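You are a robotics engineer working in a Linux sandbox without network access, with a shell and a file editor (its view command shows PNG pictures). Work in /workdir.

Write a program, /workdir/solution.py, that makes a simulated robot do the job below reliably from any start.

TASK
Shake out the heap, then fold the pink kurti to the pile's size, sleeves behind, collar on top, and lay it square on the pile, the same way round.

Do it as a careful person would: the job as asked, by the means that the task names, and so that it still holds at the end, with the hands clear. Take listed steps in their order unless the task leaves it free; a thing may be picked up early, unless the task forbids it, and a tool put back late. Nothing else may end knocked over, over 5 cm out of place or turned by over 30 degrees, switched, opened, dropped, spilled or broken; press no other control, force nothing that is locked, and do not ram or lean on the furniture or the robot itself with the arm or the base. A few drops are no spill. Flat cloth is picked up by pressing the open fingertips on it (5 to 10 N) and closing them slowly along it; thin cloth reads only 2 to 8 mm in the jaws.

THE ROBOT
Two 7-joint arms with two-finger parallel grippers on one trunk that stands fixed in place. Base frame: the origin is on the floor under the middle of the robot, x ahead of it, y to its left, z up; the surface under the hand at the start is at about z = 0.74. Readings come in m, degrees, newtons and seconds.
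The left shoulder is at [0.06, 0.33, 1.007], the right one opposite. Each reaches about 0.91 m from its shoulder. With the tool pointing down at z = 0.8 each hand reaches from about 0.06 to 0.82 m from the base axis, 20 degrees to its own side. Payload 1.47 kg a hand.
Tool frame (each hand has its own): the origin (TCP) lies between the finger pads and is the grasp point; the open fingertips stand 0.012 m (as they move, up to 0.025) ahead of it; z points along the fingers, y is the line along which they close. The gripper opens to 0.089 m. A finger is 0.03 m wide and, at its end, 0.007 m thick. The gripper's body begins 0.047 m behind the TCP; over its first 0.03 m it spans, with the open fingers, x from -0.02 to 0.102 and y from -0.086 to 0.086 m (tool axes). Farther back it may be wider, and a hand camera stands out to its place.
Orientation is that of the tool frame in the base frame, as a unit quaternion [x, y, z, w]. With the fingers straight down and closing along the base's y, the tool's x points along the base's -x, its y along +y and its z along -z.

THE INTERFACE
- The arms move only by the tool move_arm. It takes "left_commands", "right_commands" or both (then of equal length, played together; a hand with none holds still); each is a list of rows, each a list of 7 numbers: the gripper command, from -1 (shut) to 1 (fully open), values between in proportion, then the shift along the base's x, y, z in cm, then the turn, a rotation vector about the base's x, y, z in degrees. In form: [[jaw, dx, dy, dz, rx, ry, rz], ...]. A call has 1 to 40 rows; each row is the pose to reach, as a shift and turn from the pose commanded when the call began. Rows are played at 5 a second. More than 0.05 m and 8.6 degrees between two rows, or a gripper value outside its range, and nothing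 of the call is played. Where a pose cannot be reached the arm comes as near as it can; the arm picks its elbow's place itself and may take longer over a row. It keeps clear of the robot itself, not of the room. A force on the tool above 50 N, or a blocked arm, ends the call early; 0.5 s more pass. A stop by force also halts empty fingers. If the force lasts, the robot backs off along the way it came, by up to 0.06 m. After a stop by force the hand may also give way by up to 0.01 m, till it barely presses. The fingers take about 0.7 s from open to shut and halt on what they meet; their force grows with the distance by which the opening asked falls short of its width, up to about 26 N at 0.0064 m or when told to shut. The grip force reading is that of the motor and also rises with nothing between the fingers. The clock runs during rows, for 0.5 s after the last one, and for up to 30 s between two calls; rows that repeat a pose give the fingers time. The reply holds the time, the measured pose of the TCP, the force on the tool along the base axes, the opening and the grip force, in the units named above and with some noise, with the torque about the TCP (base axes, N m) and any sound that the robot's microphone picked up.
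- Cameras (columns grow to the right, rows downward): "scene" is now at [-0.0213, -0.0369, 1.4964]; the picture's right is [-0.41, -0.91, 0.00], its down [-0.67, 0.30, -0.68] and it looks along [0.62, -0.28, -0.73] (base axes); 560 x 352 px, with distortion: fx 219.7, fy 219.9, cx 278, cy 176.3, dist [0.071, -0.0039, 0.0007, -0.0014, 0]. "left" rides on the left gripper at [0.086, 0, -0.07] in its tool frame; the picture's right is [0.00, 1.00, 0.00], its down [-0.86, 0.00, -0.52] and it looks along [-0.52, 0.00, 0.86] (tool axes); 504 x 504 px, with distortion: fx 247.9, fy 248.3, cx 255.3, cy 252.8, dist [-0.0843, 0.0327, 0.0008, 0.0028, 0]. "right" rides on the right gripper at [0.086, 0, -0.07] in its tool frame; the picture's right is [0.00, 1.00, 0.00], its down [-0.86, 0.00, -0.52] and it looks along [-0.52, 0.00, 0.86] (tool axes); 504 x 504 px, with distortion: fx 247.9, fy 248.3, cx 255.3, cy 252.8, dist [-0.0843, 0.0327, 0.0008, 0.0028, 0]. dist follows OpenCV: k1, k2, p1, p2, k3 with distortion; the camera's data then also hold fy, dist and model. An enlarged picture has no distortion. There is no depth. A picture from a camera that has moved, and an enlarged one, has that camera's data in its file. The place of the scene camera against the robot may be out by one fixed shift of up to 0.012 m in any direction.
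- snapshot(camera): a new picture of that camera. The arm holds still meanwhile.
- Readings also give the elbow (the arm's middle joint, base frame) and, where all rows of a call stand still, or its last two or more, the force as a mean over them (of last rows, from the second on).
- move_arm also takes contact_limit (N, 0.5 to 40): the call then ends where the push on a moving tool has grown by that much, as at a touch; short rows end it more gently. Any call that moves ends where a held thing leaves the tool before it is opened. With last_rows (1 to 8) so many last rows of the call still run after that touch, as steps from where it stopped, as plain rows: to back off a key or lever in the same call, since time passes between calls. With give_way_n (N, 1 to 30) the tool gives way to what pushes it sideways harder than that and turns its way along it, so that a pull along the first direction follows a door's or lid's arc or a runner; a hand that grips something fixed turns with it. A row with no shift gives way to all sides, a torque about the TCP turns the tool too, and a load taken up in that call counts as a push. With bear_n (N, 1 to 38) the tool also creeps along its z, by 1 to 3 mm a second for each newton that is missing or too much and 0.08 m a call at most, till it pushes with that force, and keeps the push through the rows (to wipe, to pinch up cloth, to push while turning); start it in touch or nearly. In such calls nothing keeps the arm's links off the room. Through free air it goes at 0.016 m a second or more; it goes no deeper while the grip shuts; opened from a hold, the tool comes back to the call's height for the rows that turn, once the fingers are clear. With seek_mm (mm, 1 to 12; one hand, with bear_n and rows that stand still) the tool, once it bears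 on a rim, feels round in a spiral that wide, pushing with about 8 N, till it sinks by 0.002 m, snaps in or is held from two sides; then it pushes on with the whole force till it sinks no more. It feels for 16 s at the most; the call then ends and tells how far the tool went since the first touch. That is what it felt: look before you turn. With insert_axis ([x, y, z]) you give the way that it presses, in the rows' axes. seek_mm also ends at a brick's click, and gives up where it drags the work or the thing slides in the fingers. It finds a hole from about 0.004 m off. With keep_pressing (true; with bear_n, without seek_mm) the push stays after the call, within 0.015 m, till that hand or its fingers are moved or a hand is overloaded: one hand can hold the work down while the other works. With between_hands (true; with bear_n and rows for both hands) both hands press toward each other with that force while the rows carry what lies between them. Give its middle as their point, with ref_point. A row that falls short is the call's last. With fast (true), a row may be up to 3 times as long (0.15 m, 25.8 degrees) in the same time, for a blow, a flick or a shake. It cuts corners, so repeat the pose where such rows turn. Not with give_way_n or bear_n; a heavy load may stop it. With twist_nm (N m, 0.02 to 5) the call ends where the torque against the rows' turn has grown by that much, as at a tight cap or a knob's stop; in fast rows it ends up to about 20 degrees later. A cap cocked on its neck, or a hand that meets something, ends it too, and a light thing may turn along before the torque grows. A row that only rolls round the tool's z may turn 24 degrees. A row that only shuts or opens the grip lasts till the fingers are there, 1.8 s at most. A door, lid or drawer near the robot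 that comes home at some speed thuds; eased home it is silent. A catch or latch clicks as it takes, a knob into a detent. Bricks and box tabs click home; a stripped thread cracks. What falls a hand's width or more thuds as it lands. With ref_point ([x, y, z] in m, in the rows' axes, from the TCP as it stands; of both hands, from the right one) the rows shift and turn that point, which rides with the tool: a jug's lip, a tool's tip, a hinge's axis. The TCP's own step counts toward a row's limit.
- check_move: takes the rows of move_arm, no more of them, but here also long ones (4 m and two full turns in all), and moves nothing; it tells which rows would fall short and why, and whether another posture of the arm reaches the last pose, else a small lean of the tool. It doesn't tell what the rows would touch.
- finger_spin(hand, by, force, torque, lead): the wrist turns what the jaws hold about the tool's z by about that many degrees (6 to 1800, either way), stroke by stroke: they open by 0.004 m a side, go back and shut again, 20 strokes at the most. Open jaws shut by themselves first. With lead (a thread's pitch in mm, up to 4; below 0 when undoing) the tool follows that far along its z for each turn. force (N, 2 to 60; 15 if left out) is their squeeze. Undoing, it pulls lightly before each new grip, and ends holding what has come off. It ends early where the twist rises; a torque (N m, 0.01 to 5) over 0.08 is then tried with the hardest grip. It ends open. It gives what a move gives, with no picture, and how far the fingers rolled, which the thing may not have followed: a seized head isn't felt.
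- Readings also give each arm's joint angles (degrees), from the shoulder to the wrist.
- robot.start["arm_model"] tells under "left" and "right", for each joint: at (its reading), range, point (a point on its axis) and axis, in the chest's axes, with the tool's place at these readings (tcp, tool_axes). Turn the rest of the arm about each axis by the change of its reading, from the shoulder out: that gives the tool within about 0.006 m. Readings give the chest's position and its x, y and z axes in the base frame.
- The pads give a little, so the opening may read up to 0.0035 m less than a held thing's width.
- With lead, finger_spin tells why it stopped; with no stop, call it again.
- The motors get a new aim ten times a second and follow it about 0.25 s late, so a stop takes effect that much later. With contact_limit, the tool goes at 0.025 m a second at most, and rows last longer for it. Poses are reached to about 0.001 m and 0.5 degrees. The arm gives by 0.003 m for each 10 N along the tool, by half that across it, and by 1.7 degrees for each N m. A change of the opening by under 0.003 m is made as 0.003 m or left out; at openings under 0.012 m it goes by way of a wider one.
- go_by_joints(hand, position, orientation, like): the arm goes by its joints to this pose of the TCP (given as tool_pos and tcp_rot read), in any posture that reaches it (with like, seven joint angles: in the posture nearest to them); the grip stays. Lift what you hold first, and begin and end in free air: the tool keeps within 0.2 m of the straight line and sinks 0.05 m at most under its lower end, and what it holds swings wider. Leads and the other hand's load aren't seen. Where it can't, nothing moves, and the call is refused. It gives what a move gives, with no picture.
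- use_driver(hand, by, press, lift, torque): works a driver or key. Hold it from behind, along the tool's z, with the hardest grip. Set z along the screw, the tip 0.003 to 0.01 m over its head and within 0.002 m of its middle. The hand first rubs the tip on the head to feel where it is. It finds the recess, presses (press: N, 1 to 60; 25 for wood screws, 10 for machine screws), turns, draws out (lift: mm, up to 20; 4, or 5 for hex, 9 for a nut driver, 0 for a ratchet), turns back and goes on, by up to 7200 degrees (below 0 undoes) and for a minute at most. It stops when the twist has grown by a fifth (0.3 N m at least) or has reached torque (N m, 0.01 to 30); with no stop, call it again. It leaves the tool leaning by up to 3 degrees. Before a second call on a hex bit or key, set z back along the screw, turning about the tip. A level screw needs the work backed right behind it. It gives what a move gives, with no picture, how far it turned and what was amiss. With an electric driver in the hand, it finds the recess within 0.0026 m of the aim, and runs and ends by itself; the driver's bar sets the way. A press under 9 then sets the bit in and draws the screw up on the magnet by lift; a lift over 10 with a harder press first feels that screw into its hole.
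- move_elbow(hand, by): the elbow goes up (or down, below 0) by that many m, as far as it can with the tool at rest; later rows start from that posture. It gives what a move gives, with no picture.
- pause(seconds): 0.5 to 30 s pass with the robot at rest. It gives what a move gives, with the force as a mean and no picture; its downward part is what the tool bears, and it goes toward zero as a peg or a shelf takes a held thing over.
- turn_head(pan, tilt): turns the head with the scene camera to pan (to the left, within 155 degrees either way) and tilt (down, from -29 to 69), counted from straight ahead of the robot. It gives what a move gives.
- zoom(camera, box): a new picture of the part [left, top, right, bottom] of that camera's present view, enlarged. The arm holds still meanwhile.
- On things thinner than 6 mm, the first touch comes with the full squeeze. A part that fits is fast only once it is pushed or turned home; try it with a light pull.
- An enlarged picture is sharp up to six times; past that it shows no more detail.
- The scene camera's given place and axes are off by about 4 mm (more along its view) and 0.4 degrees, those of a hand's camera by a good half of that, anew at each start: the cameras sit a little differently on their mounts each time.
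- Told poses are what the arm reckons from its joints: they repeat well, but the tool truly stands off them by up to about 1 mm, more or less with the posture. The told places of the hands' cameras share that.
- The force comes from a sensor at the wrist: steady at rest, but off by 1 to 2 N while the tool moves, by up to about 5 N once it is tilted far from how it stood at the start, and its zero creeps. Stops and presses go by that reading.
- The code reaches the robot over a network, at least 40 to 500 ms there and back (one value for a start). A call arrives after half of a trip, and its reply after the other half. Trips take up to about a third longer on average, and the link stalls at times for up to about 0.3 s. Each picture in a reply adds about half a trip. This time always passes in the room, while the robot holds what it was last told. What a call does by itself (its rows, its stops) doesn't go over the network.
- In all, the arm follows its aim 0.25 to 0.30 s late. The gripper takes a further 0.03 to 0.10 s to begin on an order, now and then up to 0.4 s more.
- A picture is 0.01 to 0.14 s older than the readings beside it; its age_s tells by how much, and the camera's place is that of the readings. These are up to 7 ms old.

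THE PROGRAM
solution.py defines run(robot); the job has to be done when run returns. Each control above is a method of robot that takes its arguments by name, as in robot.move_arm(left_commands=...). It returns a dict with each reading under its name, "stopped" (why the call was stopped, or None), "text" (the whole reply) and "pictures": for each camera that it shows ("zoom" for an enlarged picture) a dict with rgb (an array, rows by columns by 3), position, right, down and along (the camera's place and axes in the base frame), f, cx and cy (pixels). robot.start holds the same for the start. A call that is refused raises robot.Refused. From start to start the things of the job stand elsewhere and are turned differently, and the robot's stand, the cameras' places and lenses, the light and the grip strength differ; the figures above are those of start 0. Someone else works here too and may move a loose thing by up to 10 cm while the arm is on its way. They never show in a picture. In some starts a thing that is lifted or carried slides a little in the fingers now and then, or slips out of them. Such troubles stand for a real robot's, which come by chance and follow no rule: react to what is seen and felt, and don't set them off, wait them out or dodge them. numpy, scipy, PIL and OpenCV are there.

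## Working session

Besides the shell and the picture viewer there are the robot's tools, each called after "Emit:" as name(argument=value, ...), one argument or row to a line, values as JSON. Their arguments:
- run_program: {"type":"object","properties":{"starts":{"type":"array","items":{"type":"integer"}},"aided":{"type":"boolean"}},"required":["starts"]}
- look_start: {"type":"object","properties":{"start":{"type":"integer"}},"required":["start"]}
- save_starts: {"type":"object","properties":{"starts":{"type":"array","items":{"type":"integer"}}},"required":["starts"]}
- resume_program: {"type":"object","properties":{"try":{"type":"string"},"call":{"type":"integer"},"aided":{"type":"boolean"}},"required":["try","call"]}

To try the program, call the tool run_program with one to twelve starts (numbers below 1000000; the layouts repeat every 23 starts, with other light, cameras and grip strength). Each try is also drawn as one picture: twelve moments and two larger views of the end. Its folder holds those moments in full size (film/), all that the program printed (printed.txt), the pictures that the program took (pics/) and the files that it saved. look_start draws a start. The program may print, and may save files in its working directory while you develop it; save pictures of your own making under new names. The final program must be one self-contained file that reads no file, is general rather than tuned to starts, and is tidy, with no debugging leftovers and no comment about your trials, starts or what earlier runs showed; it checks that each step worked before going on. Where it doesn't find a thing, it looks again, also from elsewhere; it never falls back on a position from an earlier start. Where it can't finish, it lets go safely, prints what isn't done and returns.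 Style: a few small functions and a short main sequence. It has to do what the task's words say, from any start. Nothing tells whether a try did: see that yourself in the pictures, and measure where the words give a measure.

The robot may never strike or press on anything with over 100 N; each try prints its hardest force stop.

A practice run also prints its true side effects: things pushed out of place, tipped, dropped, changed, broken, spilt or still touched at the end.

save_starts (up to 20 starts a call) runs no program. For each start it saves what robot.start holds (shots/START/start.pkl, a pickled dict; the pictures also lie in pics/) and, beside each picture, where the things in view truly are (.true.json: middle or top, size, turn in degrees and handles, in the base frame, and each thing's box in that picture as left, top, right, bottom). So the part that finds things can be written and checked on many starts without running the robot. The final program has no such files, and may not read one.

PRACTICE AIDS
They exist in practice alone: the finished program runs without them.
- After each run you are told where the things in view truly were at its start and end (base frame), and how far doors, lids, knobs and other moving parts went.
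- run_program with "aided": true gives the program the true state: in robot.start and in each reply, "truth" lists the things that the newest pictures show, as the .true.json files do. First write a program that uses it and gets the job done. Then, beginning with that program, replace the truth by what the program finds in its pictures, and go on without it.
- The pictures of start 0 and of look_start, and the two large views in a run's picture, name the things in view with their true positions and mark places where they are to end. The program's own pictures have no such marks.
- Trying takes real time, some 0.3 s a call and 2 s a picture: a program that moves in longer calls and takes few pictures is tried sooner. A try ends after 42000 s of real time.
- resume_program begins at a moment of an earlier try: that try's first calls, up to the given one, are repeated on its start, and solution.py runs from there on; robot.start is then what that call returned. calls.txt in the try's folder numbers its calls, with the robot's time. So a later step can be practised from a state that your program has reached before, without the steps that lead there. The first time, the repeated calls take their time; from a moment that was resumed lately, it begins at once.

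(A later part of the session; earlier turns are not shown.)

```bash
cd /workdir; cat dev/src/e9.py; cat dev/src/e11.py; cat dev/mock.py; cat dev/fits.py; cat dev/pinches.py; cat dev/sheet.py
```

```text
def run(robot):
    v=variant('e9'); A=Arms(robot); tshow(robot.start)
    A.go(dict(left=pose((0.44,0.32),1.17,0,(20,0),0.089),right=pose((0.45,-0.28),1.05,-180,(15,0),0.089)),step=0.13)
    A.look('left'); c=find_cloth(A.look('right'))
    S=np.array(TRUTH['pink kurti']['own_corners'][2][:2])
    say('corners',[(k.tip-S,round(k.blunt,2)) for k in corners(c)],c.whole)
    k=min(corners(c),key=lambda k:norm(k.tip-S)); g=k.tip+0.025*k.inward
    lean=(0,-[10,15,20][v%3])
    try:
        A.go(dict(right=pose((0.48,-0.25),0.98,90,lean,0.05)),dict(right=pose(g,0.88,90,lean,0.05)),step=0.13)
        c=find_cloth(A.look('right'))
        say('corners',[(k.tip-S,round(k.blunt,2)) for k in corners(c)],c.whole)
        A.go(dict(right=pose(g,0.80,90,lean,0.05)),step=0.02)
        A.go(dict(right=pose(g+(0,0.04),0.95,90,lean,0.05)),dict(right=pose((0.5,-0.25),1.26,90,lean,0.05)),step=0.09)
        if v%2: A.take(robot.move_elbow(hand='right',by=0.15)); note(A)
        A.go(dict(left=pose((0.28,0.68),1.0,30,gap=0.05),right=pose((0.45,0.05),1.27,60,gap=0.05)),dict(right=pose((0.42,0.42),1.24,60,gap=0.05)),step=0.1)
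        A.go(dict(right=pose((0.44,0.02),0.86,30,gap=0.05)),step=0.08)
    except Mishap as e: say('MISHAP',e)
    if v<3:
      for mid in [[(0.27,0.32),(0.46,-0.15)],[(0.46,0.3),(0.25,-0.1)],[(0.63,0.28),(0.56,-0.1)]][v]:
        for cl,cr,ll,lr in ((0,0,0,0),(0,0,15,15),(90,-90,0,0),(90,-90,10,10),(90,-90,20,20),(90,-90,20,0),(45,-45,15,15),(90,45,15,15)):
            try: A.go(dict(left=pose((mid[0],mid[1]+0.17),0.9,cl,(0,-ll),0.04),right=pose((mid[0],mid[1]-0.13),0.9,cr,(0,lr),0.04)),step=0.13)
            except Mishap as e: say('CM mishap',mid,cl,cr,ll,lr,e); continue
            rows=lambda s:[[2*0.04/0.089-1,0,s*k,0,0,0,0] for k in range(1,13)]
            r=robot.check_move(left_commands=rows(-1),right_commands=rows(0.7))
            say('CM',mid,cl,cr,ll,lr,r['text'][:200].replace('\n',' '))
def run(robot):
    A=Arms(robot); j=lambda w:2*w/0.089-1
    def raw(tag,rows,**k):
        t=A.reading['t']; r=A.reading=robot.move_arm(left_commands=[[j(w),0,0,dz*100,0,0,0] for w,dz in rows],**k)
        extra=[l for l in r['text'].split('\n') if not l.startswith(('t:','left_','right_','chest','head'))]
        say('%-28s dt %.1f z %.4f F %.1f w %.4f g %.1f'%(tag,r['t']-t,r['left_tool_pos'][2],r['left_contact_force'][2],r['left_opening'],r['left_grip_force']),extra)
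    A.go({'left':pose((0.42,0.3),0.80,0,gap=0.04)},step=0.12)
    for rep in range(2):
      for tag,rows in dict(one=[(0,0)],one_comp=[(0,0.001)],one_move=[(0,0.005)],three=[(0.027,0),(0.014,0),(0,0)],four_comp=[(0.03,0.0008),(0.02,0.001),(0.01,0.001),(0,0.0005)],four_move=[(0.03,0.004),(0.02,0),(0.01,0.004),(0,0)],rep=[(0,0)]*4).items():
        raw('air '+tag,rows); raw('   open',[(0.04,-rows[-1][1])])
    raw('down',[(0.04,-0.03),(0.04,-0.052)])
    for rep in range(2):
      for tag,rows in dict(one=[(0,0)],wait=[(0.04,0)]*4+[(0,0)],three=[(0.027,0),(0.014,0),(0,0)]).items():
        raw('table '+tag,rows,bear_n=7); raw('   up',[(0,0.008)]); raw('   open',[(0.04,0)])
import sys,os,pickle,json,numpy as np,cv2,importlib.util
from scipy.spatial.transform import Rotation as Rot
sys.path.insert(0,'/workdir/dev'); import geo,kin
class Refused(Exception): pass
class Mock:
    Refused=Refused
    def __init__(s,S,start=0,shapes=None):
        s.S=S; s.start=pickle.load(open(f'/workdir/shots/{start}/start.pkl','rb')); s.r=dict(s.start); s.t=0; s.shapes=shapes; s.n=0
        s.truth=s.start['truth']=json.load(open(f'/workdir/shots/{start}/pics/000_scene.true.json'))['things']
        s.q={h:np.array(s.r[h+'_joint angles']) for h in S.HANDS}
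    def reply(s): s.r=dict(s.r,t=round(s.t,1),text='',stopped=None,pictures={}); return s.r
    def turn_head(s,**k): return s.reply()
    def pause(s,seconds): s.t+=seconds; return s.reply()
    def move_elbow(s,**k): return s.reply()
    def go_by_joints(s,hand,position,orientation,like=None):
        s.q[hand],e=kin.ik(hand,np.array(position),Rot.from_quat(orientation).as_matrix(),like,200)
        s.r=dict(s.r); s.r[hand+'_tool_pos']=list(position); s.r[hand+'_tcp_rot']=list(orientation); s.t+=2; return s.reply()
    def move_arm(s,fast=False,**k):
        json.dumps(k); s.r=dict(s.r); m=3 if fast else 1
        assert not(fast and 'bear_n' in k)
        for h in s.S.HANDS:
            if h+'_commands' not in k: continue
            rows=np.array(k[h+'_commands']); assert len(rows)<=40 and abs(rows[:,0]).max()<=1
            p0=np.array(s.r[h+'_tool_pos']); R0=Rot.from_quat(s.r[h+'_tcp_rot']); p,R=p0,R0
            for row in rows:
                p1=p0+row[1:4]/100; R1=Rot.from_rotvec(row[4:],degrees=True)*R0
                d=np.linalg.norm(p1-p); a=np.degrees((R1*R.inv()).magnitude())
                if d>0.05*m or a>8.6*m: print('ROW LIMIT',h,round(d,3),round(a,1),fast,sys._getframe(3).f_code.co_name)
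                p,R=p1,R1
                s.q[h],e=kin.ik(h,p,R.as_matrix(),s.q[h],20)
                if e>0.004: print('REACH',h,p.round(2),round(e,3),s.q[h].round(),sys._getframe(3).f_code.co_name)
            s.r[h+'_tool_pos']=list(p); s.r[h+'_tcp_rot']=list(R.as_quat()); s.r[h+'_opening']=max(0.004,(rows[-1,0]+1)/2*0.089); s.r[h+'_grip_force']=20.; s.r[h+'_joint angles']=list(s.q[h])
        s.t+=0.2*len(rows)+0.8
        return s.reply()
    def snapshot(s,camera):
        R=Rot.from_quat(s.r[camera+'_tcp_rot']); c=dict(s.start['pictures'][camera]); S=s.S
        c['position']=s.r[camera+'_tool_pos']+R.apply([0.086,0,-0.07]); c['right'],c['down'],c['along']=R.apply([[0,1,0],[-0.856,0,-0.517],[-0.517,0,0.856]])
        im=np.full((504,504,3),190,np.uint8)
        def poly(pts,col,z=0.744):
            pts=np.array(pts); pts=np.vstack([np.linspace(a,b,12) for a,b in zip(pts,np.roll(pts,-1,0))])
            uv=geo.project(c,np.c_[pts,np.full(len(pts),z)]); uv=uv[uv[:,0]>-5000]
            if len(uv)>2: cv2.fillPoly(im,[uv.astype(np.int32)],col)
        k,y=s.truth[0],s.truth[1]
        T=S.turned(y['yaw']+90); box=np.array([(-.115,-.095),(.1,-.095),(.115,-.05),(.115,.05),(.1,.095),(-.115,.095)])
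        poly(y['centre'][:2]+box@T,(200,150,30),0.782); poly(y['centre'][:2]+np.array([(.06,-.04),(.11,-.05),(.11,.05),(.06,.04)])@T,(150,110,20),0.782)
        s.n+=1; s.t+=0.3
        for sh in s.shapes(s,camera,sys._getframe(2)): poly(sh,(170,50,85))
        return dict(pictures={camera:dict(c,rgb=im)},truth=s.truth)
def shapes(s,camera,frame):
    names=[]
    while frame: names.append(frame.f_code.co_name); frame=frame.f_back
    k=s.truth[0]; c=np.array(k['centre'][:2]); H=s.S.HALF
    if 'take_heap' in names or s.n<2: return [[np.array(k['own_corners'][2][:2])-(0.015,0),c+(0,-0.08),c+(0.08,0),c+(0,0.08)]]
    if 'spread_from_corner' in names: return [[(0.42,0.45),(0.5,0.3),(0.42,0.05),(0.36,0.3)]]
    if 'finish' in names: return [np.array([(0,-.095),(0.42,-.095),(0.42,.095),(0,.095)])@s.S.turned(-6)+(0.24,0.33)]
    return [np.vstack([H,H[-2:0:-1]*(1,-1)])@s.S.turned(-6)+(0.24,0.33)]
if __name__=='__main__':
    os.makedirs('/tmp/mock',exist_ok=True); os.chdir('/tmp/mock'); sys.dont_write_bytecode=True
    for v in map(int,sys.argv[1:]):
        sp=importlib.util.spec_from_file_location('sol','/workdir/solution.py'); S=importlib.util.module_from_spec(sp); sp.loader.exec_module(S)
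        S.variant=lambda tag:v
        m=Mock(S,v%23,shapes); S.run(m); print('variant',v,'t',round(m.t)); os.system("grep -A12 -E 'CRASH|MISHAP' log.txt")
import sys,glob,json,time; sys.path.insert(0,'/workdir/dev')
import geo
exec(open('/workdir/dev/src/a_head.py').read()); exec(open('/workdir/dev/src/b_see.py').read())
def view_of(f,z=0.744):
    c=geo.load(f[:-4])
    if 'dist' not in c:
        c['dist']=np.zeros(5); c['fy']=c['f']; c['rgb']=np.vstack([c['rgb'],c['rgb']*0])
    return top_view(c,z)
def px(p): return tuple(int(v) for v in ((np.asarray(p)-CORNER)/CELL)[::-1])
def base(view): return np.clip(view.rgb*190*np.where(view.seen,1,0.6)[...,None],0,255).astype(np.uint8).copy()
def crop(im,box=(0.16,0.82,-0.08,0.68),text='',s=1.0):
    a=px((box[0],box[2])); b=px((box[1],box[3])); im=im[a[1]:b[1],a[0]:b[0]][::-1,::-1].copy()
    if s!=1: im=cv2.resize(im,None,fx=s,fy=s,interpolation=cv2.INTER_AREA if s<1 else cv2.INTER_CUBIC)
    for k,t in enumerate(text.split('\n')): cv2.putText(im,t,(3,12+13*k),0,0.42,(0,0,200),1)
    return im
def tile(ims,n,out='viz/a.png'):
    ims=ims+[ims[0]*0]*(-len(ims)%n); geo.save(out,np.vstack([np.hstack(ims[i:i+n]) for i in range(0,len(ims),n)]))
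def name(f): return f.split('/')[1].replace('start','')+':'+f.split('/')[-1][:3]
def show_fits(fs,n=6,s=0.8):
    ims=[]
    for f in fs:
        v=view_of(f); c=find_cloth(v); im=base(v); text=name(f)
        if c:
            for end,col in (('hem',(0,200,0)),('collar',(0,0,255))):
                fit=fit_pattern(c,end); text+='\n%s %.2f f%.2f %s'%(end,fit.score,fit.filled,'up' if fit.face_up else '')
                for p,m,q in zip(fit.place(PATTERN.points),fit.met,PATTERN.points):
                    if (q[0]>0.25)==(end=='hem'): cv2.circle(im,px(p),1 if m>0.5 else 0,col,-1)
            for k in corners(c): cv2.circle(im,px(k.tip),3,(0,255,255),1)
        ims.append(crop(im,text=text,s=s))
    tile(ims,n)
if __name__=='__main__':
    t=time.time(); fs=[f for a in sys.argv[1:] for f in sorted(glob.glob(a))]; show_fits(fs); print(len(fs),time.time()-t)
import sys,glob,re
for d in sorted(glob.glob(f'runs/{sys.argv[1]}_*')):
    L=[l for l in open(d+'/log.txt').read().split('\n') if 'truth' not in l]; out=[]; t0=0
    for i,l in enumerate(L):
        if l.startswith('['):
            t=float(re.search(r't=([\d.]+)',l).group(1))
            if l.startswith('[pinch<'):
                s=' '.join('%s z%.4f F%s w%s g%s'%(m[0],float(m[1])+int(m[2])/1000,m[3],m[4],m[5]) for k in (1,2) for m in re.findall(r'^ +([lr]) \[ *\S+ +\S+ +(\S+) .*err \[.* (-?\d+)\] F \[.*, (\S+)\] w (\S+) (\S+)',L[i+k] if i+k<len(L) else ''))
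                out.append('dt%.1f %s'%(t-t0,s))
            t0=t
        if l.startswith('PINCH'): print(d[9:],l.split('{')[0][6:],' | '.join(out[-int(sys.argv[2]):])); out=[]
        if l.startswith(('MISHAP','CRASH')): print('     ',l[:90])
import sys,glob,cv2,numpy as np
sys.path.insert(0,'/workdir/dev')
from geo import *
def sheet(run,pat='*zoom',out='viz/a.png',box=(0.12,0.82,-0.1,0.68),res=0.0022,maxn=12,sel=None,starts=None):
    rows=[]
    ds=sorted(glob.glob(f'runs/{run}_*'),key=lambda d:int(d.split('start')[1].split('_')[0]))
    for d in ds:
        if starts and int(d.split('start')[1].split('_')[0]) not in starts: continue
        fs=sorted(glob.glob(f'{d}/pics/{pat}.png'))
        if sel is not None: fs=[fs[i] for i in sel if -len(fs)<=i<len(fs)]
        ims=[]
        for f in fs[:maxn]:
            im=ortho(load(f[:-4]),*box,res=res,z=0.744).copy()
            cv2.putText(im,d.split('start')[1]+':'+f.split('/')[-1][:3],(3,14),0,0.5,(255,255,0),1); ims.append(im)
        if ims: rows.append(ims)
    n=max(map(len,rows)); z=np.zeros_like(rows[0][0])
    rows=[np.hstack(r+[z]*(n-len(r))) for r in rows]
    k=max(1,1700//rows[0].shape[1])
    rows+= [np.zeros_like(rows[0])]*((-len(rows))%k)
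    save(out,np.vstack([np.hstack(rows[i:i+k]) for i in range(0,len(rows),k)]))
if __name__=='__main__': exec('sheet('+sys.argv[1]+')')
```

```bash
cd /workdir; cut -c1-220 runs/009_start0/log.txt | head -70; ls runs/009_start0 runs/009_start0/film runs/009_start0/pics
```

```text
variant 6 /workdir/runs/009_start0
   truth {'own_corners': [[0.661, -0.298, 0.741], [0.666, -0.371, 0.741], [0.562, -0.422, 0.741], [0.742, -0.326, 0.741]], 'neck': [0.636, -0.46, 0.745], 'lies_open': 0.21, 'top_z': 0.851, 'centre': [0.662, -0.377, 0.772
[] t=3.2 real=3 rows=9  stop=None
    l [ 0.44   0.32   1.17   0.    20.     0.     0.089] err [0 0 1] F [-0.1, -0.3, 0.0] w 0.0888 0.0 q [0, -33, 2, 118, 0, 75, 1] el [-0.05  0.33  1.28]
    r [   0.45    -0.28     1.05  -180.      15.       0.       0.089] err [0 0 0] F [0.0, 0.0, -0.2] w 0.0888 0.1 q [-69, -58, 49, 129, 48, 83, 147] el [ 0.01 -0.1   1.19]
   truth {'own_corners': [[0.661, -0.298, 0.741], [0.666, -0.371, 0.741], [0.562, -0.422, 0.741], [0.742, -0.326, 0.741]], 'neck': [0.636, -0.46, 0.745], 'lies_open': 0.21, 'top_z': 0.851, 'centre': [0.662, -0.377, 0.772
   truth {'own_corners': [[0.661, -0.298, 0.741], [0.666, -0.371, 0.741], [0.562, -0.422, 0.741], [0.742, -0.326, 0.741]], 'neck': [0.636, -0.46, 0.745], 'lies_open': 0.21, 'top_z': 0.851, 'centre': [0.662, -0.377, 0.772
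corners [(array([-0.018,  0.004]), 0.3), (array([-0.004,  0.056]), 0.32), (array([0.104, 0.144]), 0.34), (array([0.16 , 0.142]), 0.37), (array([ 0.054, -0.058]), 0.38), (array([0.066, 0.12 ]), 0.38), (array([ 0.266, -0.0
[] t=7.6 real=10 rows=15  stop=stopped in row 15 (right hand): the arm was blocked (forearm on something outside); the commanded pose is now the measured one
    r [  0.569  -0.419   0.88   90.      0.    -10.      0.05 ] err [-6 11  6] F [0.0, 0.3, 0.2] w 0.0497 0.1 q [-34, 12, 31, 114, -20, 57, -83] el [ 0.16 -0.37  1.28]
   !! the right forearm leant on something, up to 43 N
   !! stops so far: 1
   !! stopped in row 15 (right hand): the arm was blocked (forearm on something outside); the commanded pose is now the measured one
MISHAP stopped in row 15 (right hand): the arm was blocked (forearm on something outside); the commanded pose is now the measured one
runs/009_start0:
calls.txt
film
film.png
log.txt
pics
printed.txt
solution.py

runs/009_start0/film:
00_0s.png
01_0s.png
02_0s.png
03_8s.png
04_8s.png
05_8s.png
06_8s.png
07_8s.png
08_8s.png
09_8s.png
10_8s.png
11_8s.png

runs/009_start0/pics:
000_left.json
000_left.png
000_right.json
000_right.png
000_scene.json
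000_scene.png
002_left.json
002_left.png
003_right.json
003_right.png
```

```bash
cd /workdir; cat dev/lib2.py | head -220; cat runs/011_start2/log.txt | cut -c1-200 | tail -60
```

```text
import numpy as np, cv2, time, pickle, json
from scipy.spatial.transform import Rotation as Rot
HANDS=('left','right')
SH={'left':np.array([0.06,0.33,1.007]),'right':np.array([0.06,-0.33,1.007])}
LOG=open('log.txt','w',buffering=1)
def say(*a): print(*a,file=LOG)
def V(*a): return np.array(a,float)
def az(d): return np.degrees(np.arctan2(d[1],d[0]))
def unit(a): return V(np.cos(np.radians(a)),np.sin(np.radians(a)),0)
def rot_of(p):
    return Rot.from_rotvec([p[5],-p[4],0],degrees=True)*Rot.from_euler('z',p[3],degrees=True)*Rot.from_quat([1,0,0,0])
def pose(p,cam,toward=0,lean=0,w=0.0):
    return V(*p,cam,*(lean*unit(toward)[:2]),w)
def unpose(p,q,cam0,w):
    R=Rot.from_quat(q); z=R.apply([0,0,1.]); l=np.degrees(np.arccos(np.clip(-z[2],-1,1))); lv=l*unit(az(z))[:2]
    cam=az((Rot.from_rotvec([lv[1],-lv[0],0],degrees=True).inv()*R).apply([1.,0,0]))
    return V(*p,cam0+(cam-cam0+180)%360-180,*lv,w)
def jaw(w): return float(np.clip(2*w/0.089-1,-1,1))
def ahead(w): return 0.012+np.sqrt(0.055**2-(w/2-0.009)**2)-0.042
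T0=time.time()
class Arms:
    def __init__(s, robot):
        s.r=robot; s.last=r=robot.start; s.p={}
        for h in HANDS:
            w=r[h+'_opening'] if r[h+'_grip_force']<5 else 0.0
            d=np.array(r[h+'_tool_pos'])-SH[h]
            s.p[h]=unpose(r[h+'_tool_pos'],r[h+'_tcp_rot'],az(d)+r[h+'_joint angles'][6]*(1 if h=='left' else -1),w)
    def sync(s):
        for h in HANDS: s.p[h]=unpose(s.last[h+'_tool_pos'],s.last[h+'_tcp_rot'],s.p[h][3],s.p[h][6])
    def log(s,tag=''):
        r=s.last
        say(f"[{tag}] t={r['t']} real={time.time()-T0:.0f} stop={r['stopped']}")
        for h in HANDS: say('    ',h[0],r[h+'_tool_pos'],'F',r[h+'_contact_force'],'w',r[h+'_opening'],r[h+'_grip_force'],'q',[round(a) for a in r[h+'_joint angles']])
        for l in r['text'].split('\n'):
            if not l.startswith(('t:','left_','right_','chest','head','left joints','right joints')): say('   !!',l)
    def cmd(s,paths):
        return {h+'_commands':[[jaw(p[6]),*((p[:3]-s.p[h][:3])*100),*(rot_of(p)*rot_of(s.p[h]).inv()).as_rotvec(degrees=True)] for p in path] for h,path in paths.items()}
    def rows(s,paths,**kw):
        n=len(next(iter(paths.values())))
        for a in range(0,n,40):
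            part={h:p[a:a+40] for h,p in paths.items()}
            s.last=s.r.move_arm(**s.cmd(part),**kw)
            bad=s.last['stopped'] or 'out of reach' in s.last['text']
            for h,path in part.items(): s.p[h]=path[-1].copy()
            if bad or 'bear_n' in kw: s.sync()
            if bad: break
        return s.last
    def plan(s,legs,step=0.048,turn=8.0):
        hands=[h for h in HANDS if any(h in l for l in legs)]
        cur={h:s.p[h] for h in hands}; paths={h:[] for h in hands}
        for leg in legs:
            goal={h:leg.get(h,cur[h]) for h in hands}
            n=leg.get('n',1)
            for h in hands:
                d=goal[h]-cur[h]
                n=max(n,int(np.ceil(np.linalg.norm(d[:3])/leg.get('step',step))),int(np.ceil(np.linalg.norm(d[3:6])/turn)))
            for h in hands:
                paths[h]+=[cur[h]+(goal[h]-cur[h])*k/n for k in range(1,n+1)]; cur[h]=goal[h]
        return paths
    def go(s,*legs,tag='',**kw):
        f=kw.get('fast')
        r=s.rows(s.plan(legs,0.14 if f else 0.048,24 if f else 8.0),**kw); s.log(tag); return r
    def at(s,h,d=(0,0,0),w=None,z=None):
        p=s.p[h].copy(); p[:3]+=d
        if w is not None: p[6]=w
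        if z is not None: p[2]=z
        return p
def truth(r,name='pink kurti'):
    for t in r.get('truth',[]):
        if t['name']==name: return t
def tshow(r):
    k=truth(r)
    if k: say('   truth',{a:k[a] for a in ('own_corners','neck','lies_open','top_z','centre')})
    return k
import os
def variant(tag):
    os.makedirs('/tmp/var',exist_ok=True)
    for i in range(1000):
        try: os.mkdir(f'/tmp/var/{tag}_{i}'); say('variant',i,os.getcwd()); return i
        except FileExistsError: pass
TABLE=0.74
def reach_lean(h,p):
    d=p-SH[h]; r=np.hypot(d[0],d[1])
    rmax0=np.interp(p[2],[0.75,0.9,1.05,1.15,1.25,1.35,1.45],[0.72,0.71,0.65,0.59,0.50,0.35,0.1])
    for lean in range(0,90,2):
        a=np.radians(lean)
        # wrist centre must stay within the arm's span
        wr=r-0.247*np.sin(a)-0.076*np.cos(a); wz=d[2]+0.247*np.cos(a)-0.076*np.sin(a)
        if np.hypot(wr,wz)<0.615: break
    return az(d),lean
def near_cam(h,p,close):
    """camera azimuth for a closing direction, nearest the arm's own direction"""
    a=az(p-SH[h]); return a+(close+90-a+90)%180-90
def P(h,p,cam,w=0.0,minlean=0):
    p=np.array(p,float); t,l=reach_lean(h,p); return pose(p,cam,t,max(l,minlean),w)
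def pinch(A,tag,w=0.05,force=7,top=0.745,**goals):
    over={};low={}
    for h,g in goals.items():
        g=g.copy(); z=rot_of(g).apply([0,0,1.]); g[6]=w; g[2]=top; g[:3]-=z*(ahead(w)+0.004); low[h]=g
        o=g.copy(); o[2]+=0.10; over[h]=o
    A.go(over,tag=tag+' over',fast=True)
    A.go(low,tag=tag+' low')
    return A.go(dict({h:A.at(h,w=0) for h in goals},n=3),bear_n=force,tag=tag+' pinch')
def release(A,tag,hands=HANDS,w=0.04):
    return A.go(dict({h:A.at(h,w=w) for h in hands},n=2),{h:A.at(h,(0,0,0.10),w=w) for h in hands},tag=tag+' release')
def park(A):
    A.go(dict(left=pose(V(0.25,0.72,1.05),40,w=0.05),right=pose(V(0.45,-0.22,1.0),20,w=0.05)),fast=True,tag='park')
def look(A):
    r=A.r.snapshot(camera='scene'); r=A.r.zoom(camera='scene',box=[170,66,390,286]); return tshow(r)
[] t=2.6 real=2 rows=9  stop=None
    l [0.42 0.3  0.8  0.   0.   0.   0.04] err [ 0  1 -1] F [-0.1, -0.1, 0.6] w 0.0392 0.1 q [12, -6, -7, 150, -1, 35, 6] el [0.08 0.33 1.3 ]
air one                      dt 1.7 z 0.8235 F 0.3 w 0.0000 g 20.1 ["left joints allow a turn about the tool's z of: [180.0, -170.0]"]
   open                      dt 1.6 z 0.8235 F 0.2 w 0.0400 g 0.1 ["left joints allow a turn about the tool's z of: [180.0, -170.0]"]
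air one_comp                 dt 1.6 z 0.8246 F 0.3 w 0.0000 g 22.6 ["left joints allow a turn about the tool's z of: [180.0, -170.0]"]
   open                      dt 1.1 z 0.8235 F 0.3 w 0.0400 g 0.1 ["left joints allow a turn about the tool's z of: [180.0, -170.0]"]
air one_move                 dt 1.7 z 0.8291 F 0.1 w 0.0000 g 22.6 ["left joints allow a turn about the tool's z of: [180.0, -170.0]"]
   open                      dt 1.6 z 0.8240 F 0.8 w 0.0400 g 0.0 ["left joints allow a turn about the tool's z of: [180.0, -170.0]"]
air three                    dt 2.1 z 0.8240 F 0.8 w 0.0000 g 22.3 ["left joints allow a turn about the tool's z of: [180.0, -170.0]"]
   open                      dt 1.5 z 0.8240 F 1.0 w 0.0400 g 0.2 ["left joints allow a turn about the tool's z of: [180.0, -170.0]"]
air four_comp                dt 2.6 z 0.8242 F 0.6 w 0.0000 g 22.3 ["left joints allow a turn about the tool's z of: [180.0, -170.0]"]
   open                      dt 1.5 z 0.8243 F 0.6 w 0.0400 g 0.0 ["left joints allow a turn about the tool's z of: [180.0, -170.0]"]
air four_move                dt 1.8 z 0.8242 F 0.4 w 0.0000 g 21.9 ["left joints allow a turn about the tool's z of: [180.0, -170.0]"]
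   open                      dt 1.5 z 0.8242 F 0.3 w 0.0400 g 0.1 ["left joints allow a turn about the tool's z of: [180.0, -170.0]"]
air rep                      dt 2.1 z 0.8242 F 0.3 w 0.0000 g 23.0 ["left joints allow a turn about the tool's z of: [180.0, -170.0]"]
   open                      dt 1.5 z 0.8242 F 0.3 w 0.0400 g 0.2 ["left joints allow a turn about the tool's z of: [180.0, -170.0]"]
air one                      dt 1.5 z 0.8242 F 0.4 w 0.0000 g 22.6 ["left joints allow a turn about the tool's z of: [180.0, -170.0]"]
   open                      dt 1.5 z 0.8242 F 0.3 w 0.0400 g 0.0 ["left joints allow a turn about the tool's z of: [180.0, -170.0]"]
air one_comp                 dt 1.1 z 0.8253 F 0.2 w 0.0000 g 22.5 ["left joints allow a turn about the tool's z of: [180.0, -170.0]"]
   open                      dt 1.1 z 0.8242 F 0.6 w 0.0400 g 0.0 ["left joints allow a turn about the tool's z of: [180.0, -170.0]"]
air one_move                 dt 1.7 z 0.8290 F 0.2 w 0.0000 g 23.0 ["left joints allow a turn about the tool's z of: [180.0, -170.0]"]
   open                      dt 1.6 z 0.8239 F 0.2 w 0.0400 g 0.1 ["left joints allow a turn about the tool's z of: [180.0, -170.0]"]
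air three                    dt 2.2 z 0.8240 F 0.1 w 0.0000 g 22.7 ["left joints allow a turn about the tool's z of: [180.0, -170.0]"]
   open                      dt 1.4 z 0.8240 F 0.2 w 0.0400 g 0.1 ["left joints allow a turn about the tool's z of: [180.0, -170.0]"]
air four_comp                dt 2.0 z 0.8240 F 0.2 w 0.0000 g 22.4 ["left joints allow a turn about the tool's z of: [180.0, -170.0]"]
   open                      dt 1.6 z 0.8240 F 0.2 w 0.0400 g 0.1 ["left joints allow a turn about the tool's z of: [180.0, -170.0]"]
air four_move                dt 1.7 z 0.8241 F 0.1 w 0.0000 g 21.4 ["left joints allow a turn about the tool's z of: [180.0, -170.0]"]
   open                      dt 1.5 z 0.8243 F 0.0 w 0.0400 g 0.0 ["left joints allow a turn about the tool's z of: [180.0, -170.0]"]
air rep                      dt 2.1 z 0.8243 F 0.1 w 0.0000 g 22.6 ["left joints allow a turn about the tool's z of: [180.0, -170.0]"]
   open                      dt 1.5 z 0.8243 F 0.1 w 0.0400 g 0.2 ["left joints allow a turn about the tool's z of: [180.0, -170.0]"]
down                         dt 1.3 z 0.7717 F -0.3 w 0.0400 g 0.0 ["left joints allow a turn about the tool's z of: [180.0, -170.0]"]
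table one                    dt 1.5 z 0.7696 F 0.1 w 0.0000 g 22.6 ["left joints allow a turn about the tool's z of: [180.0, -170.0]"]
   up                        dt 1.1 z 0.7774 F 0.5 w 0.0000 g 22.6 ["left joints allow a turn about the tool's z of: [180.0, -170.0]"]
   open                      dt 1.5 z 0.7773 F 0.2 w 0.0400 g 0.0 ["left joints allow a turn about the tool's z of: [180.0, -170.0]"]
table wait                   dt 2.4 z 0.7653 F 0.3 w 0.0000 g 23.5 ["left joints allow a turn about the tool's z of: [180.0, -170.0]"]
   up                        dt 1.0 z 0.7731 F 0.2 w 0.0000 g 23.0 ["left joints allow a turn about the tool's z of: [180.0, -170.0]"]
   open                      dt 1.5 z 0.7730 F 0.2 w 0.0400 g 0.0 ["left joints allow a turn about the tool's z of: [180.0, -170.0]"]
table three                  dt 2.1 z 0.7655 F 0.0 w 0.0000 g 23.0 ["left joints allow a turn about the tool's z of: [180.0, -170.0]"]
   up                        dt 1.1 z 0.7740 F -0.1 w 0.0000 g 22.4 ["left joints allow a turn about the tool's z of: [180.0, -170.0]"]
   open                      dt 1.5 z 0.7738 F -0.1 w 0.0400 g 0.0 ["left joints allow a turn about the tool's z of: [180.0, -170.0]"]
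table one                    dt 1.5 z 0.7715 F 0.2 w 0.0000 g 22.7 ["left joints allow a turn about the tool's z of: [180.0, -170.0]"]
   up                        dt 1.1 z 0.7796 F 0.0 w 0.0000 g 22.7 ["left joints allow a turn about the tool's z of: [180.0, -170.0]"]
   open                      dt 1.5 z 0.7796 F 0.0 w 0.0400 g 0.0 ["left joints allow a turn about the tool's z of: [180.0, -170.0]"]
table wait                   dt 2.4 z 0.7656 F -0.2 w 0.0000 g 22.9 ["left joints allow a turn about the tool's z of: [180.0, -170.0]"]
   up                        dt 1.1 z 0.7740 F 0.0 w 0.0000 g 22.5 ["left joints allow a turn about the tool's z of: [180.0, -170.0]"]
   open                      dt 1.5 z 0.7740 F 0.1 w 0.0400 g 0.0 ["left joints allow a turn about the tool's z of: [180.0, -170.0]"]
table three                  dt 2.1 z 0.7674 F 0.0 w 0.0000 g 23.1 ["left joints allow a turn about the tool's z of: [180.0, -170.0]"]
   up                        dt 1.1 z 0.7759 F 0.0 w 0.0000 g 22.7 ["left joints allow a turn about the tool's z of: [180.0, -170.0]"]
   open                      dt 1.9 z 0.7757 F 0.0 w 0.0400 g 0.0 ["left joints allow a turn about the tool's z of: [180.0, -170.0]"]
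```

```bash
cd /workdir; python3 dev/pinches.py 010 3 | cut -c1-260; ls runs/008_start1; tail -60 runs/008_start1/solution.py
```

```text
start0 C  dt1.4 r z0.7550 F0.2 w0.0396 g0.0 | dt0.8 r z0.7520 F0.1 w0.0401 g0.0 | dt1.2 r z0.7520 F0.0 w0.0 g20.8
      MISHAP stopped in row 3 (right hand): the held thing left the tool; the commanded pose is 
start10 B  dt1.4 r z0.7550 F0.1 w0.0395 g0.1 | dt0.9 r z0.7510 F0.4 w0.0395 g0.2 | dt11.0 r z0.7550 F0.0 w0.0 g22.6
      MISHAP the cloth is not in the fingers
start11 B  dt2.3 r z0.7550 F0.2 w0.0396 g0.0 | dt0.9 r z0.7520 F-0.2 w0.0396 g0.0 | dt11.1 r z0.7550 F-0.2 w0.0016 g5.0
      MISHAP stopped in row 13 (right hand): the held thing left the tool; the commanded pose is
start12 B  dt1.6 r z0.7540 F0.1 w0.0397 g0.0 | dt0.8 r z0.7520 F0.1 w0.0397 g0.0 | dt11.1 r z0.7540 F0.0 w0.0016 g27.9
      MISHAP stopped in row 8 (right hand): the held thing left the tool; the commanded pose is 
start13 A  dt1.9 r z0.7540 F0.1 w0.0395 g0.0 | dt0.9 r z0.7510 F0.6 w0.0395 g0.1 | dt20.8 r z0.7510 F-0.2 w0.0 g0.0
      MISHAP the cloth is not in the fingers
start15 D  dt1.7 r z0.7530 F-0.2 w0.0401 g0.1 | dt1.9 r z0.7460 F6.4 w0.0017 g27.6
start15 D  dt1.8 l z0.8120 F0.1 w0.0401 g0.0 | dt1.9 l z0.7500 F0.2 w0.0401 g0.1 | dt5.6 l z0.7440 F7.2 w0.0041 g9.4
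start15 D  
start15 D  dt2.2 r z0.8120 F-0.3 w0.0405 g0.1 | dt1.9 r z0.7520 F0.6 w0.0405 g0.1 | dt1.3 r z0.7490 F0.1 w0.0 g20.8
      MISHAP the cloth is not in the fingers
start17 C  dt2.1 r z0.7540 F0.5 w0.0395 g0.1 | dt1.1 r z0.7510 F0.4 w0.0395 g0.1 | dt5.9 r z0.7510 F0.6 w0.0008 g0.0
      MISHAP the cloth is not in the fingers
start19 A  dt1.7 r z0.7540 F-0.3 w0.0396 g0.1 | dt1.0 r z0.7510 F0.2 w0.0396 g0.0 | dt20.7 r z0.7510 F0.2 w0.0017 g8.7
      MISHAP stopped in row 15 (right hand): the held thing left the tool; the commanded pose is
start2 C  dt2.1 r z0.7550 F0.3 w0.0396 g0.0 | dt1.2 r z0.7510 F0.4 w0.0396 g0.1 | dt5.9 r z0.7510 F0.0 w0.0011 g0.1
      MISHAP the cloth is not in the fingers
start21 D  dt1.6 r z0.7550 F-0.1 w0.04 g0.0 | dt1.8 r z0.7450 F6.8 w0.0 g16.3
      MISHAP the cloth is not in the fingers
start5 A  dt1.3 r z0.7540 F0.4 w0.04 g0.1 | dt0.8 r z0.7520 F0.4 w0.04 g0.1 | dt20.6 r z0.7520 F0.0 w0.0004 g0.1
      MISHAP the cloth is not in the fingers
start7 D  dt1.3 r z0.7530 F0.7 w0.0395 g0.1 | dt5.6 r z0.7460 F7.7 w0.0011 g4.6
      MISHAP stopped in row 10 (right hand): the held thing left the tool; the commanded pose is
calls.txt
film
film.png
log.txt
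pics
printed.txt
solution.py
    d=p-SH[h]; r=np.hypot(d[0],d[1])
    rmax0=np.interp(p[2],[0.75,0.9,1.05,1.15,1.25,1.35,1.45],[0.72,0.71,0.65,0.59,0.50,0.35,0.1])
    for lean in range(0,90,2):
        a=np.radians(lean)
        # wrist centre must stay within the arm's span
        wr=r-0.247*np.sin(a)-0.076*np.cos(a); wz=d[2]+0.247*np.cos(a)-0.076*np.sin(a)
        if np.hypot(wr,wz)<0.615: break
    return az(d),lean
def near_cam(h,p,close):
    """camera azimuth for a closing direction, nearest the arm's own direction"""
    a=az(p-SH[h]); return a+(close+90-a+90)%180-90
def P(h,p,cam,w=0.0,minlean=0):
    p=np.array(p,float); t,l=reach_lean(h,p); return pose(p,cam,t,max(l,minlean),w)
def pinch(A,tag,w=0.05,force=7,top=0.745,**goals):
    over={};low={}
    for h,g in goals.items():
        g=g.copy(); z=rot_of(g).apply([0,0,1.]); g[6]=w; g[2]=top; g[:3]-=z*(ahead(w)+0.004); low[h]=g
        o=g.copy(); o[2]+=0.10; over[h]=o
    A.go(over,tag=tag+' over',fast=True)
    A.go(low,tag=tag+' low')
    return A.go(dict({h:A.at(h,w=0) for h in goals},n=3),bear_n=force,tag=tag+' pinch')
def release(A,tag,hands=HANDS,w=0.04):
    return A.go(dict({h:A.at(h,w=w) for h in hands},n=2),{h:A.at(h,(0,0,0.10),w=w) for h in hands},tag=tag+' release')
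def park(A):
    A.go(dict(left=pose(V(0.25,0.72,1.05),40,w=0.05),right=pose(V(0.45,-0.22,1.0),20,w=0.05)),fast=True,tag='park')
def look(A):
    r=A.r.snapshot(camera='scene'); r=A.r.zoom(camera='scene',box=[170,66,390,286]); return tshow(r)
def inward(k,i,d=0.02):
    s=V(*k['own_corners'][i]); c=V(*k['centre']); v=c-s; v[2]=0; v/=np.linalg.norm(v); return s+d*v, az(v)
def lay(A,sep,hang,x0,x1,yc,tag):
    def both(x,z):
        return {h:P(h,V(x,yc+s*sep/2,z),A.p[h][3]*0) for h,s in (('left',1),('right',-1))}
    A.go({h:A.at(h,(0,0,0.12)) for h in HANDS},both(x0,TABLE+hang+0.05),tag=tag+' lift',fast=True)
    tshow(A.r.snapshot(camera='scene'))
    A.go(both(x0,TABLE+hang-0.02),both(x1+0.1*np.sign(x0-x1),TABLE+0.07),both(x1,TABLE+0.035),tag=tag+' lay')
    release(A,tag); park(A); return look(A)
def run(robot):
    v=variant('e3')
    A=Arms(robot); k=truth(robot.start)
    g,a=inward(k,2)
    robot.turn_head(pan=28,tilt=52)
    A.go(dict(left=pose(V(0.3,0.6,1.0),0,w=0.05),right=pose(V(0.45,-0.22,1.0),0,w=0.05)),tag='unwind',fast=True)
    pinch(A,'S1',right=pose(g,0,-90,15),top=0.747)
    A.go(dict(right=A.at('right',(-0.05,0.05,0.3))),dict(right=P('right',V(0.45,0.1,1.27),40)),dict(right=P('right',V(0.42,0.42,1.24),60)),fast=True,tag='lift')
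    tshow(robot.snapshot(camera='scene'))
    A.go(dict(right=P('right',V(0.42,0.42,1.19),60)),dict(right=P('right',V(0.46,0.15,0.88),40)),dict(right=P('right',V(0.48,0.02,0.83),30)),tag='drag')
    k=look(A)
    i=[0,3][v%2]
    s=V(*k['own_corners'][i]); d=A.p['right'][:3]-s; d[2]=0; d/=np.linalg.norm(d); g=s+0.02*d
    pinch(A,'tip',left=P('left',g,near_cam('left',g,az(d)+90*((v//2)%2==0))))
    k=lay(A,[0.44,0.40][v%2],0.33,0.68,0.33,0.29,'first')
    for rep in range(2):
        pair=[(2,3),(0,1)][(v//4+rep)%2] 
        gs=[inward(k,i)[0] for i in pair]
        if np.dot(gs[0]-gs[1],unit(116))<0: gs=gs[::-1]
        close=az(gs[0]-gs[1])+90
        pinch(A,'pair',**{h:P(h,g,near_cam(h,g,close)) for h,g in zip(HANDS,gs)})
        k=lay(A,0.40 if pair==(2,3) else 0.24,0.36,0.68,0.28,0.29,'second')
    A.go(dict(left=pose(V(0.45,0.29,1.1),0,0,25,w=0.089)),fast=True,tag='view')
    robot.snapshot(camera='left')
```

```bash
cd /workdir; for r in runs/007* runs/008*; do echo $r; grep -A2 "pinch\]" $r/log.txt | grep -E "^ +[lr]" | awk '{print}' | sed -E 's/ q .*//' | grep -v "w 0.0[45]" | grep -v "w 0.08" | grep -v "w 0.039" | sed -E 's/^ +([lr]) \[.*, (.*)\] F \[.*, (.*)\] w (.*)/\1 z\2 F\3 w\4/' | tr '\n' '|'; echo; grep -c "left the tool" $r/log.txt; done
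```

```text
runs/007_start1
r z0.7707 F7.4 w0.0044 24.7|
0
runs/007_start11
r z0.7694 F7.0 w0.004 7.8|
0
runs/007_start16
r z0.7702 F7.0 w0.0043 7.3|
0
runs/007_start3
r z0.7707 F8.0 w0.0052 4.1|
0
runs/007_start4
r z0.7717 F6.5 w0.0037 27.6|
0
runs/007_start5
r z0.8499 F0.0 w0.0 22.5|
0
runs/007_start6
r z0.7687 F6.6 w0.0 21.2|
0
runs/007_start9
r z0.7704 F7.1 w0.0048 4.9|
0
runs/008_start1
r z0.7697 F12.1 w0.0036 5.2|l z0.772 F7.6 w0.004 24.8|r z0.8237 F-0.4 w0.0032 3.8|l z0.7744 F7.2 w0.0068 4.3|r z0.7694 F7.3 w0.0052 15.5|l z0.7687 F7.2 w0.0036 21.5|r z0.7699 F7.2 w0.0024 3.9|
0
runs/008_start16
r z0.7702 F6.0 w0.0041 27.6|l z0.7669 F6.1 w0.0036 27.6|r z0.8268 F0.0 w0.0032 27.7|l z0.8228 F-0.1 w0.0 22.5|r z0.8211 F0.3 w0.0 22.4|l z0.7672 F6.6 w0.0036 27.8|r z0.7685 F7.4 w0.0043 28.1|
0
runs/008_start24
r z0.7702 F7.6 w0.0047 2.5|l z0.9223 F0.0 w0.0 17.1|r z0.8301 F-0.2 w0.0 16.8|l z0.8539 F-1.0 w0.0 17.3|r z0.8364 F1.2 w0.0 16.7|l z0.7929 F0.1 w0.0 15.8|r z0.8095 F7.9 w0.0023 15.6|
2
runs/008_start26
r z0.7701 F6.0 w0.0033 24.0|l z0.7671 F7.0 w0.0063 3.0|r z0.8265 F0.1 w0.0026 23.8|l z0.7662 F7.5 w0.0043 5.4|r z0.767 F8.9 w0.0076 5.2|l z0.7668 F6.9 w0.0079 5.5|r z0.7663 F6.8 w0.0033 23.9|
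0
runs/008_start3
r z0.7695 F6.4 w0.0036 20.1|l z0.7683 F7.8 w0.0036 19.8|r z0.8273 F0.1 w0.0032 20.0|l z0.7686 F7.1 w0.0048 20.5|r z0.7695 F6.8 w0.0071 3.8|l z0.7662 F6.1 w0.0 9.7|r z0.7663 F7.1 w0.0052 3.5|
0
runs/008_start32
r z0.769 F7.9 w0.0056 4.8|l z0.7666 F6.2 w0.0041 3.7|r z0.8305 F0.1 w0.0 20.8|l z0.8693 F-0.1 w0.0163 0.1|r z0.8738 F-1.3 w0.0166 0.1|l z0.7849 F6.3 w0.0067 3.3|r z0.7909 F3.0 w0.0 22.4|
2
runs/008_start39
r z0.7703 F6.3 w0.0036 28.0|l z0.7675 F6.1 w0.0044 27.7|r z0.826 F-1.2 w0.0032 28.2|l z0.7672 F6.1 w0.0048 5.8|r z0.7683 F6.0 w0.0076 6.5|l z0.7669 F7.4 w0.0036 22.5|r z0.767 F6.6 w0.0028 22.4|
0
runs/008_start9
r z0.7709 F6.9 w0.0041 27.8|l z0.7671 F6.6 w0.0036 5.2|r z0.8258 F0.0 w0.0031 27.8|l z0.7683 F7.1 w0.0031 25.6|r z0.7722 F7.0 w0.0079 9.1|l z0.7787 F6.8 w0.0108 26.5|r z0.7815 F12.6 w0.0079 23.7|
2
```

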